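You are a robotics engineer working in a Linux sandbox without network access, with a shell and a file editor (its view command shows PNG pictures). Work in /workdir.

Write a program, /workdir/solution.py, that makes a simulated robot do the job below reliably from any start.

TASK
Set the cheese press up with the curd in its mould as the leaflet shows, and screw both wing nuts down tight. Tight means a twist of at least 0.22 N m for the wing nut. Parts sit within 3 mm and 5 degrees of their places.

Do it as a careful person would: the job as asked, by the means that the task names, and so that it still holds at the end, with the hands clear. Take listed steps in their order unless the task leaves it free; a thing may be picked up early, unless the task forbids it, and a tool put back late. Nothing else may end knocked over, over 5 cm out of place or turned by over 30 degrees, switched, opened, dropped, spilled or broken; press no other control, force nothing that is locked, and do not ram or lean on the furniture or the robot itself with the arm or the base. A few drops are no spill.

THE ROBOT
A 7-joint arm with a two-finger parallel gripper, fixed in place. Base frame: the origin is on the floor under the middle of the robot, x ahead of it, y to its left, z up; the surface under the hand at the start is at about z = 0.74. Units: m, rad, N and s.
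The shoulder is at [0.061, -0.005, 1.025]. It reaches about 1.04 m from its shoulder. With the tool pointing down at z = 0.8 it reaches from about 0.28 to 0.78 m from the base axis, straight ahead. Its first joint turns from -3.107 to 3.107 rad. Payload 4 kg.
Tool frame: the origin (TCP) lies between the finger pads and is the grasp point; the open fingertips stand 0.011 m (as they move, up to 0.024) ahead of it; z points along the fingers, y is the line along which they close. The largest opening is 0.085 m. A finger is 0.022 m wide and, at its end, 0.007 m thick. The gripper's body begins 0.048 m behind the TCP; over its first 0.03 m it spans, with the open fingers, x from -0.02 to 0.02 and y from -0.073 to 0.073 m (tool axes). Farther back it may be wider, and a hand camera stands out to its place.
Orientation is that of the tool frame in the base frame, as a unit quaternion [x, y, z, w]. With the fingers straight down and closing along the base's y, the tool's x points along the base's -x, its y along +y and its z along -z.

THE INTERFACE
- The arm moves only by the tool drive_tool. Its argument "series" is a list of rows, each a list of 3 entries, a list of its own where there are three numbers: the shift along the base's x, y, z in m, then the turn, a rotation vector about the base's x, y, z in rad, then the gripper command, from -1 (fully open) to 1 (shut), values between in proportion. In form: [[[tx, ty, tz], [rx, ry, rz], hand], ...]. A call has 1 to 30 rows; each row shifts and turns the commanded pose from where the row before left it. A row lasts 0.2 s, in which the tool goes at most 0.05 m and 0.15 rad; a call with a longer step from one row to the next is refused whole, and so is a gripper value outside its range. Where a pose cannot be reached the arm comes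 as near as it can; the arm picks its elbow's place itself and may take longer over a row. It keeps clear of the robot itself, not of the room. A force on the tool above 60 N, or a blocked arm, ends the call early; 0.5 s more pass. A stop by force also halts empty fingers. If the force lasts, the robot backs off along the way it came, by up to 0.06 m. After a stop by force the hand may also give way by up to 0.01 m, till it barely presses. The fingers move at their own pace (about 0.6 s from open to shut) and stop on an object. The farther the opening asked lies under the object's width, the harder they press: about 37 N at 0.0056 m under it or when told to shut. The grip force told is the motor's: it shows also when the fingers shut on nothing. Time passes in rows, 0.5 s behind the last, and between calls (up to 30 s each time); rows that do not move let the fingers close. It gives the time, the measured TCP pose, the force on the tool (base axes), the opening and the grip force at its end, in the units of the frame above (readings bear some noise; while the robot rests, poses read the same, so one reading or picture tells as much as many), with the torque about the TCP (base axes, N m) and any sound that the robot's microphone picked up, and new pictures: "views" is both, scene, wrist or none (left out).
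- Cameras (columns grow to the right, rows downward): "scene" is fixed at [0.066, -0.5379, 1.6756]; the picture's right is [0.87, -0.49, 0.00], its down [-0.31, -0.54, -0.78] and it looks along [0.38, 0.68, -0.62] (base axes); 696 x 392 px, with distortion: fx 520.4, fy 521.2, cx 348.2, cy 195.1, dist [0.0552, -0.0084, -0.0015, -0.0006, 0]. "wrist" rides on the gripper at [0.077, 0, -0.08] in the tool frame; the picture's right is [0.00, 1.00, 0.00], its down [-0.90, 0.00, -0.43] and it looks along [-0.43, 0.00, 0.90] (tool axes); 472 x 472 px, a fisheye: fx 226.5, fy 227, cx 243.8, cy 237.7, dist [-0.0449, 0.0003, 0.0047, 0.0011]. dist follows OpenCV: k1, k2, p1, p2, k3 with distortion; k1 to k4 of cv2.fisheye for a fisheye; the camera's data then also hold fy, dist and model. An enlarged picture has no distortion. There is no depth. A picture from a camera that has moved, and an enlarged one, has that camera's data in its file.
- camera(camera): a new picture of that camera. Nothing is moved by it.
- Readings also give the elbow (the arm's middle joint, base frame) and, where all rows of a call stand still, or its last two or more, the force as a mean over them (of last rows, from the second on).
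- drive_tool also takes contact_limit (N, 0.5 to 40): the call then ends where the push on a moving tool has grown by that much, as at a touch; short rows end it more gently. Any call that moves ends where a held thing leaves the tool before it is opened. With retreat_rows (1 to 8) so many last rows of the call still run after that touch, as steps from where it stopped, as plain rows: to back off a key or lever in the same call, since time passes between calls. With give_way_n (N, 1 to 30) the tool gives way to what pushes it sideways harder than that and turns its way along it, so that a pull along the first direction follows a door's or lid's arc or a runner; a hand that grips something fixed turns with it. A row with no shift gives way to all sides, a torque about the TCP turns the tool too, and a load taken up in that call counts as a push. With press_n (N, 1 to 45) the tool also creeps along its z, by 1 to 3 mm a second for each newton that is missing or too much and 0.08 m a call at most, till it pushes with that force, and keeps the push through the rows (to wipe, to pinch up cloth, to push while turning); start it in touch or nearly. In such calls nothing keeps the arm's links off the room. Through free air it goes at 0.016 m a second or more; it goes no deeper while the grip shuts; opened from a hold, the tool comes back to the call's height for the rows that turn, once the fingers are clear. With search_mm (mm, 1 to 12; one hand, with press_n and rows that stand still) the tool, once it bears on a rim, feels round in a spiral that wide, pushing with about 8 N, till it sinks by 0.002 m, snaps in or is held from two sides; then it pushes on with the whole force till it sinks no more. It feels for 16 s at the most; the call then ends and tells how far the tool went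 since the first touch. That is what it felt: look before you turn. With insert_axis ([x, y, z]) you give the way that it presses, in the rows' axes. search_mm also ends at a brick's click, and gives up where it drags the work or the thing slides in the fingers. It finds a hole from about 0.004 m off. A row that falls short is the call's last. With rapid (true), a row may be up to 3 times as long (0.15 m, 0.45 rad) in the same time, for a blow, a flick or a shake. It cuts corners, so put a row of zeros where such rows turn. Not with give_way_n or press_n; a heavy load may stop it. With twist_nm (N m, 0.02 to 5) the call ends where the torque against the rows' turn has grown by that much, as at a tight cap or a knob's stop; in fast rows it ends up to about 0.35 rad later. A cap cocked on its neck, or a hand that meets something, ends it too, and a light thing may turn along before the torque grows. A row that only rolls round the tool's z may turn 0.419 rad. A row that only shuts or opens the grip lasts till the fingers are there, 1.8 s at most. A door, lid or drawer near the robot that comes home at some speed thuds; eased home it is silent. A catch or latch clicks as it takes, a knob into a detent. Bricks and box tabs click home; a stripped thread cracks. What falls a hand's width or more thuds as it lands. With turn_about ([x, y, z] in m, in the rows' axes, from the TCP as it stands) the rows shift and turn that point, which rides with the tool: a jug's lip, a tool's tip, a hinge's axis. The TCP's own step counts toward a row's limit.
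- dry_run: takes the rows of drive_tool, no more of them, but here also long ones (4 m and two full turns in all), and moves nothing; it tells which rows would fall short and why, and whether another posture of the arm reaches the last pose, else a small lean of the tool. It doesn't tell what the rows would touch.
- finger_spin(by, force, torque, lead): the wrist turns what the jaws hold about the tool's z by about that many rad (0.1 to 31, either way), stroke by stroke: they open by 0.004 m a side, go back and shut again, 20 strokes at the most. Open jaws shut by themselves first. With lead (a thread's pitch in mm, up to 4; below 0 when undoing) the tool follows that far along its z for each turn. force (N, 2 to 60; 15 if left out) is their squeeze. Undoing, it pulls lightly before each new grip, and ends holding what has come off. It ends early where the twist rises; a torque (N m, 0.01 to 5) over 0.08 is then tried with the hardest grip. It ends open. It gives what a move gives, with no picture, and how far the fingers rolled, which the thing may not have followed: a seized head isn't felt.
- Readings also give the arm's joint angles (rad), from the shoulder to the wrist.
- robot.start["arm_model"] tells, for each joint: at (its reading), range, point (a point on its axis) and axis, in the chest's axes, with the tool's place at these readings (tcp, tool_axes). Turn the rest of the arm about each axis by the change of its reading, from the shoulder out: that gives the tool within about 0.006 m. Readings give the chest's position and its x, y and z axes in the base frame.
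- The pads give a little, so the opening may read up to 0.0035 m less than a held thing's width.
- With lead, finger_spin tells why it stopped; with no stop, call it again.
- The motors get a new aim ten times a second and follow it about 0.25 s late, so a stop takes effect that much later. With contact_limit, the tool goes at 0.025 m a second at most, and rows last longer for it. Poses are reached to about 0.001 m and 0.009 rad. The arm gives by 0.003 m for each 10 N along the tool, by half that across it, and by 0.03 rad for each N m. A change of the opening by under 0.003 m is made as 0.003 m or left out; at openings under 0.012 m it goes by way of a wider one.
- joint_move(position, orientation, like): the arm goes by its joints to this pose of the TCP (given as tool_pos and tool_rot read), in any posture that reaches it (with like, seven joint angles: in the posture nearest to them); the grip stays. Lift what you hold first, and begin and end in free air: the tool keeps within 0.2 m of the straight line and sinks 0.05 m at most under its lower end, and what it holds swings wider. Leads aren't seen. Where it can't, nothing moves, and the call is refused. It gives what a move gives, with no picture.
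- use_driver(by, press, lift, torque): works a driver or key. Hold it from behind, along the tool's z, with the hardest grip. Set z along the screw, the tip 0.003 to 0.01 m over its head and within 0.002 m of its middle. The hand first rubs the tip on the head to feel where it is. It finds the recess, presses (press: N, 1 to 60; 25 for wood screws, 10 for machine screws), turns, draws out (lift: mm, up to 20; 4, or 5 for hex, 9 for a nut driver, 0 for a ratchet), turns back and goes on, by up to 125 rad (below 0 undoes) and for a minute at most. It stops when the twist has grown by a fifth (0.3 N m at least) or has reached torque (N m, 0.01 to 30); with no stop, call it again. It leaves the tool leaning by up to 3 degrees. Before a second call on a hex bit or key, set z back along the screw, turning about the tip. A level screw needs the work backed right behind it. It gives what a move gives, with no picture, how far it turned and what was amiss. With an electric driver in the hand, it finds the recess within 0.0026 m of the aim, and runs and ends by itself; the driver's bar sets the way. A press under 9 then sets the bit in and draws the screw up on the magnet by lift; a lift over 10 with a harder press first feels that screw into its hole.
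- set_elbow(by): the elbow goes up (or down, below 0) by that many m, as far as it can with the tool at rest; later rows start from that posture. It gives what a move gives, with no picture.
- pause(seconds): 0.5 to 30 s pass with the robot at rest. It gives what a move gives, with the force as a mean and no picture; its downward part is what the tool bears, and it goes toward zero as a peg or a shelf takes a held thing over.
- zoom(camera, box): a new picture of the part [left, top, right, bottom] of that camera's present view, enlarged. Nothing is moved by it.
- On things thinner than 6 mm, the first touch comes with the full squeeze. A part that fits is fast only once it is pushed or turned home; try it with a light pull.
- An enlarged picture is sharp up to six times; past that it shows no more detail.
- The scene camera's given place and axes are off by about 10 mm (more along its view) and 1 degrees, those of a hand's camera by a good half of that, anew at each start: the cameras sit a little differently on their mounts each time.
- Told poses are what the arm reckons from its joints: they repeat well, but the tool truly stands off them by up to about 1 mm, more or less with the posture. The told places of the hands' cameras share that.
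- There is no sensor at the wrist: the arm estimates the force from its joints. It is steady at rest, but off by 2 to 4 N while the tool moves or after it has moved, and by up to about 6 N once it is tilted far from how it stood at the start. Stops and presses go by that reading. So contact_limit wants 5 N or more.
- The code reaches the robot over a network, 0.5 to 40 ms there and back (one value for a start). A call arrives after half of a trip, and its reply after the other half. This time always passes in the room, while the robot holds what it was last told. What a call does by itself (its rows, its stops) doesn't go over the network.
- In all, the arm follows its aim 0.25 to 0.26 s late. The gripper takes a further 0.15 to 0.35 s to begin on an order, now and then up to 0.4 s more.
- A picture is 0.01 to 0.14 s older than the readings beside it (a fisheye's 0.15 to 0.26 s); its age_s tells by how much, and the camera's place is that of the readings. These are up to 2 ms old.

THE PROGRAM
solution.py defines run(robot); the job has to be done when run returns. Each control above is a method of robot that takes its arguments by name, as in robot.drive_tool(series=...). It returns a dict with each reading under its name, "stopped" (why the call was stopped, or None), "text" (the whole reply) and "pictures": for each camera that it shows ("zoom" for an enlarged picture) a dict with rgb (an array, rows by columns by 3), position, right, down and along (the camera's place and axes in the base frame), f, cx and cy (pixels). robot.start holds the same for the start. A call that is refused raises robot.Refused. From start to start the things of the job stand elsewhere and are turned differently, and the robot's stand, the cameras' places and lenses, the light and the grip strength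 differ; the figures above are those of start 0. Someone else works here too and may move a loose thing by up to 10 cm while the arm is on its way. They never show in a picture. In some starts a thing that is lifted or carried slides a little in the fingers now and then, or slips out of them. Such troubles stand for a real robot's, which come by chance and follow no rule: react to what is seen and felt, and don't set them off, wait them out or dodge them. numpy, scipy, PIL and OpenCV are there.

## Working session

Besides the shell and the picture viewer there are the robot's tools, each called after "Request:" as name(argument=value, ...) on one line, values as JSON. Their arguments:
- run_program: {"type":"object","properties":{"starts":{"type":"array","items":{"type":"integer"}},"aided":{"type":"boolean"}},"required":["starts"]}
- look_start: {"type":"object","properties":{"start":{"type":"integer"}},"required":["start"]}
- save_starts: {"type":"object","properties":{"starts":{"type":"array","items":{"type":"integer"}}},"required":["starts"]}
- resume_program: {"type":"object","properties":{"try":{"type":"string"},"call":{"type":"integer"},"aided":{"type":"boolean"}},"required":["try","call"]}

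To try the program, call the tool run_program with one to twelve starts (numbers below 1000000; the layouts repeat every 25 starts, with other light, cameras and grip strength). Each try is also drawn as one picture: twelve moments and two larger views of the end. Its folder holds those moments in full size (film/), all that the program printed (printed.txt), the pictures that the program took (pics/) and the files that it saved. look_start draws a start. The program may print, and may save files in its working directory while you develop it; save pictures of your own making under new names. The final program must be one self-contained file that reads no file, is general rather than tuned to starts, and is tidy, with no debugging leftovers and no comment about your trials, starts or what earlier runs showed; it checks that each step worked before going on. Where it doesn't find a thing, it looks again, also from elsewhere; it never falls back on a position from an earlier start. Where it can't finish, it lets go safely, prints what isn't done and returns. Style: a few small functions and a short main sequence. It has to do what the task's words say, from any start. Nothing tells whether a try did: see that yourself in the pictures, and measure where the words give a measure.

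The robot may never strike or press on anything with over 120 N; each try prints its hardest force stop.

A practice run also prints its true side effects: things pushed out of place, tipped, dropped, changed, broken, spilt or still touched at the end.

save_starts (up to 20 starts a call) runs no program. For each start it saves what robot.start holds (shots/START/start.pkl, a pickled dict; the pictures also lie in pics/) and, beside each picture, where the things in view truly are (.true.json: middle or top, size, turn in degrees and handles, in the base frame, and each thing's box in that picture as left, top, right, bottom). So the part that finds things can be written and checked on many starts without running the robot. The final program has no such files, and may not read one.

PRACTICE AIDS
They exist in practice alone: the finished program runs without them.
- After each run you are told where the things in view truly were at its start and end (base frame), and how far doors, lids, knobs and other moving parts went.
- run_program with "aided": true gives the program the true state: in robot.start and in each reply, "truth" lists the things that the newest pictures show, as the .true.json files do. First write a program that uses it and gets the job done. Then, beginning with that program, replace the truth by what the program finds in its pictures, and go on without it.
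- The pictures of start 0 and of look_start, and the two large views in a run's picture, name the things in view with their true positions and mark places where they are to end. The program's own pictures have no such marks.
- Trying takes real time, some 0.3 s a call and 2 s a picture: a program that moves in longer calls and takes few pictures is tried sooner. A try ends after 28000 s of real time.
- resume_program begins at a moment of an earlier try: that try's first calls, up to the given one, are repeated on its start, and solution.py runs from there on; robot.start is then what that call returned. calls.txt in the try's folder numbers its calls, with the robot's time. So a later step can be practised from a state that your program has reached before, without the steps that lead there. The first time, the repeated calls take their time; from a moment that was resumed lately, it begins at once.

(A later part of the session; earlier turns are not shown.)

```bash
cd /workdir; for s in 50 51 52 78 54 55; do echo "== $s"; grep '!!\|STOP\|stroke\|gentle\|ran down\|felt\|SEARCH\|follow ' runs/037_start$s/log.txt | sed 's/drive_tool stopped in//; s/; the commanded pose[^[]*//; s/the force on the tool changed by as much as was asked/touch/; s/the torque grew by the amount asked/twist/' | cut -c1-190 | awk '!/no room/ || c++<1' ; done
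```

```text
== 50
 48    STOP  row 6: touch[0.1, -0.1, 3.2] [-0.27, 0.12, -0.04]
 51 !! check_hold the dish has left the fingers -0.03  [([0.645, 0.505, 0.751], 0)]
130    STOP  row 1: the held thing left the tool[-1.8, 0.1, 2.7] [-0.13, -0.35, -0.05]
144   gentle 44.50 44.80 [False, False] [2.0, 1.6, 1.4, 1.2, 1.3, 1.7, 1.5, 1.5, 1.5, 1.4]
273    STOP  row 10: touch[-0.3, 1.4, 3.0] [-0.21, 0.0, 0.05]
274   felt -1.3
306    STOP  row 7: touch[0.3, -0.3, 3.4] [-0.05, -0.01, 0.05]
307   felt -1.3
332 !! take there is no room to take the nut 0.80  [([0.705, 0.149, 0.748], 90), ([0.579, 0.174, 0.748], 90)]
== 51
111    STOP  row 1: the held thing left the tool[2.6, -0.8, 2.4] [0.04, 0.51, 0.13]
125   gentle 44.50 45.20 [False, False] [0.9, 1.6, 1.6, 1.4, 1.2, 1.8, 1.4, 1.5, 1.6, 1.1]
253    STOP  row 9: touch[0.6, 0.3, 1.1] [0.06, 0.19, 0.02]
254   felt -1.2
286    STOP  row 8: touch[0.3, 0.5, 0.0] [-0.1, -0.07, 0.11]
287   felt -1.1
319    STOP  row 11: touch[0.1, 0.2, 0.7] [0.1, 0.12, -0.25]
320   felt -1.8
341 strokes [0. 0. 5.] r 0.674
354    STOP  row 5: twist[0.3, 1.0, 0.0] [-0.09, 0.04, 0.08]
369    STOP  row 10: twist[1.3, -0.2, 0.1] [0.16, 0.26, 0.02]
400    STOP  row 24: twist[1.5, -0.3, 0.3] [0.09, 0.27, 0.03]
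402    STOP  row 16: twist[0.0, 0.3, 1.0] [0.12, 0.06, 0.47]
403    STOP  row 1: the held thing left the tool[0.8, 0.5, -0.3] [0.14, 0.16, 0.01]
403   stroke 3.79 0.71 True
405   ran down True [([0.637, 0.363, 0.816], 63.0), ([0.605, 0.299, 0.9], -162.0), ([0.427, 0.103, 0.748], -147.0)]
421    STOP  row 9: touch[0.8, 0.2, 1.6] [0.19, 0.09, 0.1]
422   felt -1.1
444 strokes [4.4 0.2 5. ] r 0.794
461    STOP  row 24: twist[2.3, 0.8, 0.8] [-0.07, 0.3, -0.05]
476    STOP  row 15: twist[2.5, -0.8, 1.7] [0.16, 0.32, 0.21]
503    STOP  row 6: twist[1.2, -0.2, 0.3] [-0.03, 0.29, 0.12]
506    STOP  row 13: twist[1.8, -1.6, 2.2] [0.35, 0.52, 0.29]
507    STOP  row 2: the held thing left the tool[1.1, -0.3, 1.0] [0.15, 0.38, -0.15]
508    STOP  row 10: twist[1.0, -1.1, 0.5] [0.4, 0.04, 0.39]
509    STOP  row 1: the held thing left the tool[2.0, 0.1, 0.6] [0.12, 0.34, 0.12]
509   stroke 3.79 1.31 True
511   ran down True [([0.637, 0.363, 0.816], 63.0), ([0.605, 0.299, 0.892], -180.0), ([0.669, 0.428, 0.9], 64.0)]
== 52
133   gentle 44.50 45.30 [False, False] [1.7, 1.4, 2.2, 1.1, 1.5, 1.7, 1.5, 1.6, 1.7, 2.0]
261    STOP  row 9: touch[0.8, -1.2, 2.3] [0.04, 0.23, 0.07]
262   felt -0.7
276    STOP  row 6: touch[0.1, 0.7, 1.5] [-0.12, 0.04, 0.0]
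300    STOP  row 7: touch[0.4, -0.5, 1.7] [-0.03, 0.05, 0.07]
301   felt -0.3
333    STOP  row 8: touch[0.9, -1.0, 2.5] [0.07, 0.13, -0.03]
334   felt -1.1
361 strokes [0. 0. 5.] r 0.603
414    STOP  row 23: twist[2.0, 0.8, 0.2] [-0.03, -0.01, 0.53]
415    STOP  row 2: the held thing left the tool[1.3, 0.2, -1.6] [0.01, 0.19, -0.06]
416    STOP  row 13: twist[0.7, 0.8, -0.3] [0.16, -0.07, 0.45]
417    STOP  row 1: the held thing left the tool[0.7, 1.4, -1.2] [0.13, 0.07, 0.03]
417   stroke 3.79 0.97 True
419   ran down True [([0.578, 0.336, 0.816], -172.0), ([0.507, 0.326, 0.9], 38.0), ([0.679, 0.125, 0.748], -125.0)]
436    STOP  row 11: touch[1.7, 1.6, -1.1] [-0.25, 0.21, 0.05]
437   felt -0.9
458 strokes [0.3 0.1 5. ] r 0.737
511    STOP  row 25: twist[-0.1, -0.9, 0.2] [-0.16, 0.17, 0.15]
512    STOP  row 2: the held thing left the tool[1.0, -0.3, 0.4] [0.08, 0.16, -0.11]
513    STOP  row 17: twist[1.8, -0.8, -0.6] [0.25, 0.19, 0.07]
514   stroke 3.79 0.56 True
516   ran down True [([0.578, 0.336, 0.816], -172.0), ([0.507, 0.326, 0.892], 21.0), ([0.649, 0.346, 0.9], -173.0)]
== 78
 52    STOP  row 8: the held thing left the tool[0.7, -0.7, -1.4] [0.1, 0.07, 0.09]
 54 !! check_hold the dish has left the fingers 0.03  [([0.608, 0.479, 0.751], 0)]
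147   gentle 44.50 44.80 [False, False] [1.6, 0.9, 1.3, 1.0, 1.0, 1.7, 1.8, 1.5, 1.1, 1.0]
276    STOP  row 7: touch[1.1, -1.6, 0.4] [0.43, 0.2, 0.1]
277   felt -1.0
309    STOP  row 9: touch[2.2, -0.8, -0.9] [0.25, 0.43, 0.23]
310   felt -1.1
342    STOP  row 8: touch[0.4, -0.8, 0.2] [0.27, 0.16, 0.09]
343   felt -0.8
364 strokes [0. 0. 5.] r 0.567
377    STOP  row 13: twist[0.6, -0.1, -1.8] [0.06, 0.15, 0.1]
420    STOP  row 24: twist[-0.3, 0.2, 0.1] [-0.11, 0.12, 0.29]
421    STOP  row 2: the held thing left the tool[0.2, 0.0, -2.7] [0.08, -0.08, -0.01]
422    STOP  row 11: twist[1.1, -0.8, -1.0] [0.21, 0.15, 0.36]
423   stroke 3.79 0.85 True
425   ran down True [([0.537, 0.273, 0.816], -95.0), ([0.531, 0.201, 0.9], -155.0), ([0.542, 0.03, 0.748], -133.0)]
442    STOP  row 7: touch[0.6, -0.9, 0.1] [0.39, 0.04, 0.04]
443   felt -1.2
464 strokes [0. 0. 5.] r 0.642
473    STOP  row 8: twist[1.3, -1.5, -1.4] [0.33, 0.14, -0.04]
520    STOP  row 22: twist[2.6, -2.5, -2.7] [0.31, 0.3, 0.14]
522    STOP  row 13: twist[1.6, -1.1, 0.0] [0.26, 0.12, 0.09]
523   stroke 3.79 1.12 True
525   ran down True [([0.537, 0.273, 0.816], -95.0), ([0.531, 0.201, 0.892], -169.0), ([0.543, 0.344, 0.9], -140.0)]
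== 54
 54    STOP  row 5: the held thing left the tool[0.3, -0.6, 0.4] [0.14, -0.05, 0.01]
 56 !! check_hold the dish has left the fingers 0.05  [([0.632, 0.592, 0.751], 0)]
112    STOP  row 4: touch[0.1, -0.1, 2.0] [0.12, -0.06, 0.05]
145   gentle 44.50 44.50 [False, False] [2.1, 1.9, 2.2, 1.7, 2.3, 1.6, 2.2, 2.1, 1.3, 2.2]
211    STOP  row 6: the held thing left the tool[-1.1, -0.3, 1.1] [0.07, -0.15, 0.12]
213 !! check_hold the pusher has left the fingers 0.04  [([0.713, 0.347, 0.758], 0)]
291    STOP  row 8: touch[-0.6, 0.5, 2.9] [-0.05, -0.12, 0.17]
292   felt -1.1
324    STOP  row 7: touch[-0.6, -1.0, 2.1] [0.16, -0.21, 0.17]
325   felt -0.7
357    STOP  row 10: touch[-0.3, -0.3, 2.6] [-0.05, 0.06, 0.24]
358   felt -0.7
380 strokes [0. 0. 5.] r 0.653
433    STOP  row 26: twist[-1.6, -2.8, 0.5] [0.09, 0.02, 0.62]
434    STOP  row 2: the held thing left the tool[0.2, -0.2, 0.6] [0.04, -0.01, 0.12]
436    STOP  row 4: twist[-0.6, -1.9, 2.3] [0.04, 0.12, 0.62]
437    STOP  row 2: the held thing left the tool[-1.1, -0.1, 1.0] [-0.11, -0.31, 0.12]
438    STOP  row 11: twist[-0.3, -1.8, -0.2] [-0.02, -0.03, 0.61]
439    STOP  row 1: the held thing left the tool[-1.0, -2.0, 1.4] [0.06, -0.14, 0.11]
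439   stroke 3.79 0.18 True
441   ran down True [([0.579, 0.312, 0.816], -69.0), ([0.605, 0.245, 0.9], -159.0), ([0.403, 0.076, 0.748], -104.0)]
458    STOP  row 9: touch[-0.9, -1.9, 3.7] [0.24, 0.01, 0.26]
459   felt -0.8
480    STOP  row 4: touch[1.4, -0.3, 2.8] [0.51, 0.27, 0.11]
485    STOP  row 3: the arm was blocked[1.1, -0.1, 1.8] [0.35, 0.14, 0.0]
485 !! inspect the arm stopped: stopped in row 3: the arm was blocked[]
== 55
125   gentle 44.50 44.90 [False, False] [2.1, 2.4, 1.8, 1.8, 2.1, 1.9, 2.1, 1.9, 2.2, 2.1]
222 !! check_hold the bar has left the fingers -0.01  [([0.541, 0.214, 0.749], 0)]
242    STOP  row 8: the held thing left the tool[-0.2, 1.0, -0.9] [-0.15, -0.06, 0.01]
244 !! check_hold the bar has left the fingers 0.16  [([0.543, 0.221, 0.749], 0)]
290    STOP  row 9: touch[-1.4, 0.0, 0.6] [-0.05, -0.28, -0.07]
291   felt -1.0
324    STOP  row 8: touch[-1.1, -0.8, -0.2] [0.06, -0.06, 0.15]
325   felt -1.1
357    STOP  row 7: touch[0.1, -0.9, 1.9] [0.22, -0.04, 0.07]
358   felt -1.2
380 strokes [0. 0. 5.] r 0.656
433    STOP  row 24: twist[-0.1, 0.6, -1.3] [-0.26, 0.14, 0.06]
435    STOP  row 10: twist[0.0, 0.5, -1.6] [-0.11, -0.06, 0.26]
436    STOP  row 1: the held thing left the tool[0.0, 1.1, -0.9] [-0.23, -0.02, -0.01]
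436   stroke 3.79 0.91 True
438   ran down True [([0.552, 0.416, 0.816], -86.0), ([0.557, 0.344, 0.9], -147.0), ([0.406, 0.124, 0.748], 167.0)]
454    STOP  row 8: touch[-0.5, 1.1, 0.4] [-0.11, 0.05, 0.2]
455   felt -1.3
470    STOP  row 4: touch[0.8, 1.2, 2.1] [0.17, 0.01, -0.05]
476    STOP  row 4: touch[-0.2, 2.8, 2.8] [0.33, 0.06, -0.15]
477    STOP  row 2: it sank and bears again, or is held from two sides[0.9, 0.8, 2.7] [0.21, 0.06, -0.02]
477    SEARCH time: 943.8 | tool_pos: [0.5331, 0.4956, 0.9062] | tool_rot: [0.748, -0.184, 0.619, 0.153] | wrist_force: [0.9, 0.8, 2.7] | mean force: [0.83, 1.51, 7.37] | wrist_torque: [0.21
482    STOP  row 2: the arm was blocked[2.0, 1.6, 0.9] [0.12, 0.0, -0.19]
482 !! inspect the arm stopped: stopped in row 2: the arm was blocked[]
512    STOP  row 4: touch[-0.9, 1.0, 1.1] [-0.1, -0.16, 0.05]
513    STOP  row 2: it sank and bears again, or is held from two sides[-0.4, 0.9, -0.2] [-0.07, -0.29, 0.16]
513    SEARCH time: 997.7 | tool_pos: [0.5417, 0.489, 0.9239] | tool_rot: [0.984, 0.032, 0.173, 0.004] | wrist_force: [-0.4, 0.9, -0.2] | mean force: [-0.98, 0.86, 5.36] | wrist_torque: [-0.
519    STOP  row 4: touch[-0.6, 1.2, 0.5] [-0.23, -0.16, 0.16]
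520    STOP  row 2: it sank and bears again, or is held from two sides[0.2, 1.6, -0.5] [-0.29, -0.24, 0.05]
520    SEARCH time: 1012.6 | tool_pos: [0.5427, 0.489, 0.9228] | tool_rot: [0.985, 0.025, 0.169, 0.006] | wrist_force: [0.2, 1.6, -0.5] | mean force: [-0.39, 0.74, 5.09] | wrist_torque: [-0.
527 strokes [0.3 0.1 5.2] r 0.732
580    STOP  row 18: twist[-0.3, 0.8, -0.1] [0.07, 0.11, 0.38]
581    STOP  row 2: the held thing left the tool[0.7, 1.3, 0.0] [-0.16, 0.1, 0.09]
582    STOP  row 11: twist[-2.0, 1.5, -0.8] [-0.26, 0.07, 0.62]
583    STOP  row 1: the held thing left the tool[-0.8, 1.7, -0.1] [-0.25, -0.1, 0.1]
583   stroke 3.79 1.67 True
585   ran down True [([0.551, 0.417, 0.816], -85.0), ([0.557, 0.345, 0.892], -159.0), ([0.544, 0.489, 0.9], 93.0)]
```

```bash
cd /workdir && awk '$1>=462 && $1<=520' runs/037_start54/log.txt | sed 's/drive_tool stopped in//; s/; the commanded pose[^[]*//' | cut -c1-150 | head -24; awk '$1>=458 && $1<=527' runs/037_start55/log.txt | sed 's/drive_tool stopped in//; s/; the commanded pose[^[]*//' | grep -v SEARCH| cut -c1-150; awk '$1>=328 && $1<=337' runs/037_start50/log.txt | cut -c1-100; sed -n '478,486p' runs/037_start54/calls.txt; ls runs/037_start54/film; RAW=1 python3 ov2.py 3 037_start54:477 037_start54:484 037_start54:490 037_start55:467 037_start55:481 037_start55:487
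```

```text
462   hold 0.74 slid [-0.  0.  0.] [0.1 0.2 0. ] err [ 0.3 -0.2  0.8] tilt 90/90
462   took w 42.0 g 22.8 [ 0.1  0.6 -0.3  2.4  1.5  0.3  1.1]
468   hold 0.75 slid [ 0. -0. -0.] [ 0.1 -0.3 -0. ] err [0.7 0.  0.6] tilt 1/1
468   line 0.82 [  0.3  -0.1 -84. ] [-0.2 -0.5  0. ]
472   hold 0.76 slid [-0.  0. -0.] [ 0. -0. -0.] err [ 0.5 -0.1  0.4] tilt 0/0
472   line 0.76 [ -0.8  -0.6 -12.2] [ 0.  -0.1 -0.1]
478   hold 0.74 slid [-0.1 -0.  -0.1] [-0.1 -0.4 -0. ] err [ 0.2 -0.3  0.7] tilt 0/1
478   line 0.74 [ -0.3  -0.4 -10.9] [-0.1 -0.5 -0.1]
480    STOP  row 4: the force on the tool changed by as much as was asked[1.4, -0.3, 2.8] [0.51, 0.27, 0.11]
482   put 79/-68 [ 1.3  1.1  0.1  1.4  1.3  1.4 -2.5]
485    STOP  row 3: the arm was blocked[1.1, -0.1, 1.8] [0.35, 0.14, 0.0]
485 !! inspect the arm stopped: stopped in row 3: the arm was blocked[]
485 choose nut  err [ 0.2 -0.7 -0.5] tilt 0/0
486   plan nut price 0.00 take 0/116
491   sight  moved 1.2 err [-0.1 -0.3  0.5] tilt 0/0
491   plan nut price 0.00 take 0/115
494   sight  moved 0.4 err [ 0.2 -0.3  0.6] tilt 1/0
499   hold 0.72 slid [ 0.3 -0.   0.3] [ 0.1 -0.7 -0.2] err [-0.7  0.1  1.5] tilt 1/0
499   took w 42.0 g 19.0 [ 0.4  1.  -0.8  0.9  0.7  1.4  1.7]
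505   hold 0.63 slid [0.  0.1 3.9] [-0.2  0.1  0.1] err [ 0.7 -1.3  2.1] tilt 0/3
517 Traceback (most recent call last):
458   hold 0.76 slid [0.1 0.7 0.3] [-0.2  0.8  0.4] err [0.7 0.2 0.9] tilt 89/90
458   took w 42.1 g 19.9 [ 0.2  0.8 -0.4  2.   0.7  0.7  0.3]
464   hold 0.72 slid [-0.   0.  -0.2] [-0.  -1.1 -0. ] err [ 0.4 -0.7  1.6] tilt 1/1
464   line 0.79 [  0.2  -1.  -83.8] [-0.6 -1.  -0.2]
468   hold 0.75 slid [ 0.  0. -0.] [-0.  -0.3 -0. ] err [ 0.3 -0.9  1.1] tilt 0/0
468   line 0.76 [  0.1   0.2 -11.6] [-0.3 -0.4 -0.1]
470    STOP  row 4: the force on the tool changed by as much as was asked[0.8, 1.2, 2.1] [0.17, 0.01, -0.05]
474   hold 0.76 slid [-0.   0.1 -0. ] [-0.  -0.1 -0.1] err [ 0.2 -0.7  1.2] tilt 0/1
474   line 0.76 [  0.2   0.4 -11.4] [-0.1  0.1 -0.2]
476    STOP  row 4: the force on the tool changed by as much as was asked[-0.2, 2.8, 2.8] [0.33, 0.06, -0.15]
477    STOP  row 2: it sank and bears again, or is held from two sides[0.9, 0.8, 2.7] [0.21, 0.06, -0.02]
479   put 79/-77 [ 1.4  1.3  0.2  0.8  1.2  1.6 -2.1]
482    STOP  row 2: the arm was blocked[2.0, 1.6, 0.9] [0.12, 0.0, -0.19]
482 !! inspect the arm stopped: stopped in row 2: the arm was blocked[]
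482 choose nut  err [ 1.2 -0.5 -0.5] tilt 0/0
483   plan nut price 0.49 take 16/-73
487   sight  moved 1.7 err [ 0.6 -0.9  1.1] tilt 0/0
487   plan nut price 0.50 take 16/-74
490   sight  moved 0.4 err [ 0.7 -0.9  1.4] tilt 1/0
495   hold 0.71 slid [-0.5  1.  -0.3] [0.4 0.  0.4] err [ 0.6 -1.2  1.4] tilt 1/0
495   took w 42.1 g 15.8 [ 0.8  1.  -0.3  0.6  0.5  1.5 -1.5]
500   hold 0.71 slid [-0.2 -0.2  0. ] [ 0.8 -2.  -0.5] err [ 1.8 -0.4  2.4] tilt 2/4
500   line 0.82 [ -2.6   0.9 -68.3] [-0.6 -2.1 -0.2]
504   hold 0.73 slid [-0.1  0.  -0. ] [ 0.2 -0.7  0. ] err [ 1.9 -0.2  3.1] tilt 1/2
504   line 0.80 [ -0.2   1.  -13.2] [-0.  -0.7 -0.2]
510   hold 0.72 slid [-0.   0.1  0. ] [-0.3 -0.3  0.1] err [ 1.5 -0.4  2.3] tilt 0/1
510   line 0.80 [ -0.6  -0.3 -10.8] [ 0.3 -0.3 -0.1]
512    STOP  row 4: the force on the tool changed by as much as was asked[-0.9, 1.0, 1.1] [-0.1, -0.16, 0.05]
513    STOP  row 2: it sank and bears again, or is held from two sides[-0.4, 0.9, -0.2] [-0.07, -0.29, 0.16]
517   hold 0.71 slid [-0.1  0.2 -0.1] [-0.2  0.1 -0.1] err [ 1.8 -0.7  2.5] tilt 0/0
517   line 0.72 [  0.9   0.1 -12.1] [-0.   0.4 -0.1]
519    STOP  row 4: the force on the tool changed by as much as was asked[-0.6, 1.2, 0.5] [-0.23, -0.16, 0.16]
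520    STOP  row 2: it sank and bears again, or is held from two sides[0.2, 1.6, -0.5] [-0.29, -0.24, 0.05]
522   put 19/-43 [ 0.8  0.8 -0.4  1.   0.6  1.2 -1.1]
527   seat 0.76 [0.2 0.2 0.5] tilt 1.4 err [ 1.2 -0.9  0. ] tilt 1/0 press err [ 0.8 -0.5 -0. ] tilt 0/0
527 strokes [0.3 0.1 5.2] r 0.732
328   seat 0.80 [0.8 0.2 0.3] tilt 1.2 err [ 0.4 -0.2  0.3] tilt 1/0 press err [-0.8 -1.  -0. ] tilt
328 choose nut  err [-0.5 -0.4  0.7] tilt 90/90
329   plan nut price 123.31 take 0/71
332   sight nut 0.74 moved 0.7 err [-1.1 -0.5  0.6] tilt 90/90
332   plan nut price 122.33 take 0/71
332 !! take there is no room to take the nut 0.80  [([0.705, 0.149, 0.748], 90), ([0.579, 0.174, 0.7
332 choose nut  err [-1.1 -0.5  0.6] tilt 90/90
333   plan nut price 122.33 take 0/71
336   sight nut 0.65 moved 0.5 err [-0.7 -0.5  0.7] tilt 90/90
336   plan nut price 122.87 take 0/71
336 !! take there is no room to take the nut 0.80  [([0.705, 0.149, 0.748], 90), ([0.579, 0.174, 0.7
336 choose nut  err [-0.7 -0.5  0.7] tilt 90/90
337   plan nut price 122.87 take 0/71
478 935.2 s zoom
479 938.5 s drive_tool
480 940.2 s drive_tool
481 941.3 s drive_tool
482 942.6 s drive_tool
483 943.6 s pause
484 943.6 s zoom
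485 945.0 s drive_tool
486 946.1 s drive_tool
00_0s.png
01_41s.png
02_75s.png
03_123s.png
04_184s.png
05_232s.png
06_332s.png
07_421s.png
08_580s.png
09_797s.png
10_893s.png
11_997s.png
```

View /workdir/pics/m.png

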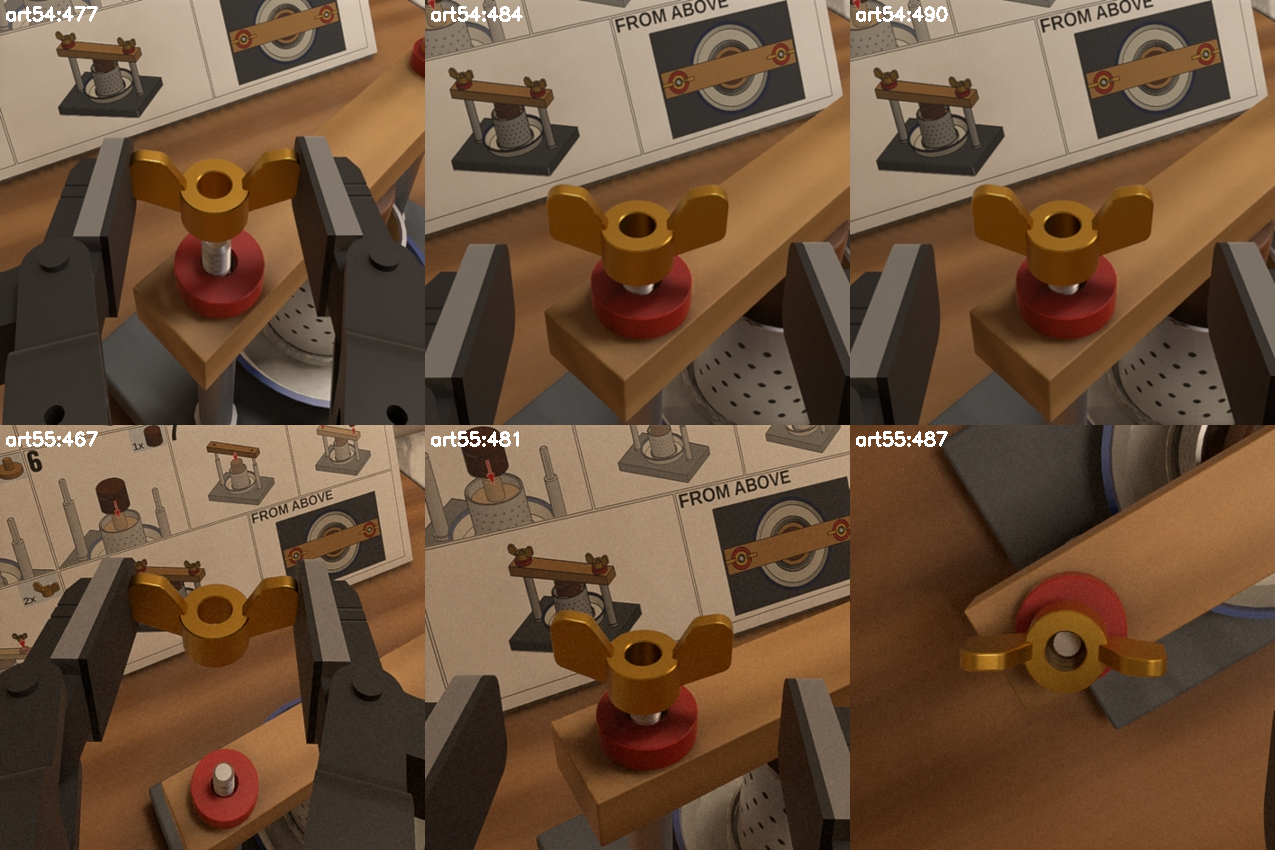

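```bash
cd /workdir && wc -l src/*.py dev.py && cat src/a_base.py src/b_arm.py
```

```text
   96 src/a_base.py
   94 src/b_arm.py
  127 src/c_shapes.py
   80 src/d_view.py
  102 src/e_fit.py
  179 src/f_find.py
  102 src/g_plan.py
  487 src/h_cell.py
   73 dev.py
 1340 total
"""Sets the cheese press up as its leaflet shows and screws both wing nuts down tight.

Poses are 4 x 4 matrices in the base frame. A part's own frame has its origin under its middle
and its z along its axis. Units: m, rad, N.
"""
import cv2
import numpy as np
from scipy import ndimage
from scipy.spatial import ConvexHull
from scipy.spatial.distance import cdist
from scipy.spatial.transform import Rotation

TABLE = 0.74
SHOULDER = np.array([0.06, 0.0, 1.025])
UPPER_ARM, FOREARM, HAND_LENGTH = 0.421, 0.314, 0.31
WIDEST = 0.085
X, Y, Z = np.eye(3)


class Trouble(Exception):
    """A step could not be done."""


class Missed(Trouble):
    """A part is not where it should be; the step can be tried again."""


# ---------------------------------------------------------------- geometry

def frame(place=(0, 0, 0), turn=(0, 0, 0)):
    pose = np.eye(4)
    pose[:3, :3] = Rotation.from_rotvec(turn).as_matrix()
    pose[:3, 3] = place
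    return pose


def apply(pose, points):
    return np.asarray(points) @ pose[:3, :3].T + pose[:3, 3]


def shifted(pose, by):
    return frame(by) @ pose


def nudged(pose, changes, axes=np.eye(3)):
    """The pose after a shift and a turn about its own origin, both given in those axes."""
    return frame(pose[:3, 3] + axes @ changes[:3], axes @ changes[3:6]) @ frame(-pose[:3, 3]) @ pose


def turn_of(pose):
    return Rotation.from_matrix(pose[:3, :3]).as_rotvec()


def wrap(angle):
    return (angle + np.pi) % (2 * np.pi) - np.pi


def heading(angle):
    return np.array([np.cos(angle), np.sin(angle), 0.0])


def bearing(point):
    """The direction in which the point lies from the shoulder."""
    return np.arctan2(point[1] - SHOULDER[1], point[0] - SHOULDER[0])


def swing(start, end):
    """The shortest turn that takes one direction to another."""
    axis = np.cross(start, end)
    size = np.linalg.norm(axis)
    return axis / max(size, 1e-9) * np.arctan2(size, np.dot(start, end))


def hand_pose(place, yaw, lean=(0, 0, 0)):
    """Fingers down with the camera toward yaw, then leant by a rotation vector."""
    return frame(place, lean) @ frame(turn=yaw * Z) @ frame(turn=np.pi * X)


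def lean_toward(direction, angle):
    return np.cross(-Z, heading(direction)) * angle


def lean_and_yaw(pose):
    lean = swing(-Z, pose[:3, 2])
    side = frame(turn=-lean)[:3, :3] @ pose[:3, 0]
    return lean, np.arctan2(side[1], side[0])


def fingertip(opening):
    """How far the fingertips stand ahead of the TCP; the fingers swing on links."""
    return np.sqrt(0.0572 ** 2 - (opening / 2 - 0.006) ** 2) - 0.0329


inverse = np.linalg.inv




# ---------------------------------------------------------------- the arm

def route(start, goal, step=0.04, long_way=False):
    """Poses along a straight line to the goal, turning the short or the long way round."""
    (lean0, yaw0), (lean1, yaw1) = lean_and_yaw(start), lean_and_yaw(goal)
    shift, turn = (goal - start)[:3, 3], wrap(yaw1 - yaw0)
    turn -= long_way * np.copysign(2 * np.pi, turn)
    rows = max(np.linalg.norm(shift) / step, (abs(turn) + np.linalg.norm(lean1 - lean0)) / 0.125)
    return [hand_pose(start[:3, 3] + t * shift, yaw0 + t * turn, lean0 + t * (lean1 - lean0))
            for t in np.linspace(0, 1, int(rows) + 2)[1:]]


def wrist_of(pose):
    return pose[:3, 3] - HAND_LENGTH * pose[:3, 2] - SHOULDER


def pulled_in(pose):
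    """The pose, brought as much nearer to the robot as the arm's length asks for."""
    wrist = wrist_of(pose)
    excess = np.hypot(*wrist[:2]) - np.sqrt(0.722 ** 2 - wrist[2] ** 2)
    return shifted(pose, -max(0.0, excess) * heading(np.arctan2(wrist[1], wrist[0])))


def strain(pose):
    """How near the arm, with its elbow up, comes to its limits at this pose; 0 is at ease."""
    wrist = wrist_of(pose)
    stretch, out = np.linalg.norm(wrist), heading(np.arctan2(wrist[1], wrist[0]))
    drop = np.arccos(np.clip((FOREARM ** 2 + stretch ** 2 - UPPER_ARM ** 2) / (2 * FOREARM * stretch), -1, 1))
    slope = np.arcsin(wrist[2] / stretch) - drop
    forearm = np.cos(slope) * out + np.sin(slope) * Z
    hinge = swing(forearm, pose[:3, 2])
    bend = np.linalg.norm(hinge)
    twist = np.arccos(np.clip(hinge @ np.cross(Z, out) / (bend + 1e-9), -1, 1))
    roll = np.arctan2(pose[:3, 0] @ hinge, pose[:3, 0] @ np.cross(pose[:3, 2], hinge))
    excess = [(stretch - 0.7) / 0.015, (stretch - 0.726) / 0.001, (0.33 - stretch) / 0.02,
              (0.5 - bend) / 0.2, (bend - 1.75) / 0.1, (twist - 2.0) / 0.3, (abs(roll) - 2.2) / 0.25]
    return (np.maximum(excess, 0) ** 2).sum()


class Arm:
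    """Drives the tool and keeps track of the pose and the opening that were asked for."""

    def __init__(self, robot):
        self.robot = robot
        self.reading = robot.start
        self.aim = self.pose
        self.opening = WIDEST

    @property
    def pose(self):
        return frame(self.reading["tool_pos"], Rotation.from_quat(self.reading["tool_rot"]).as_rotvec())

    def follow(self, poses, **limits):
        """Runs through the poses; returns why it ended early, or None."""
        hand = float(np.clip(1 - 2 * self.opening / WIDEST, -1, 1))
        for first in range(0, len(poses), 30):
            rows = []
            for pose in poses[first:first + 30]:
                rows.append([list((pose - self.aim)[:3, 3]), list(turn_of(pose @ inverse(self.aim))), hand])
                self.aim = pose
            self.reading = self.robot.drive_tool(series=rows, **limits)
            why = self.reading["stopped"] or ("out of reach" if "out of reach" in self.reading["text"] else None)
            if why:
                self.aim = self.pose
                return why
            lag = np.r_[(self.pose - self.aim)[:3, 3], turn_of(self.pose @ inverse(self.aim))]
            self.aim = nudged(self.aim, 0.3 * lag)
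        return None

    def move(self, goal, step=0.04, **limits):
        return self.follow(route(self.aim, goal, step), **limits)

    def jump(self, goal):
        """Goes by the joints to a pose in free air, with the elbow up; returns whether it could."""
        direction = bearing(goal[:3, 3])
        like = [direction, 0.4, 0, 1.5, 0, 1.1, wrap(lean_and_yaw(goal)[1] - direction)]
        try:
            self.reading = self.robot.joint_move(position=list(goal[:3, 3]), like=like,
                                                 orientation=list(Rotation.from_matrix(goal[:3, :3]).as_quat()))
        except self.robot.Refused:
            return False
        self.aim = self.pose
        return True

    def grip(self, opening):
        self.opening = opening
        self.follow([self.aim])
        return self.reading["width"]

    def rest(self, seconds=0.5):
        self.reading = self.robot.pause(seconds=seconds)
        return self.reading
```

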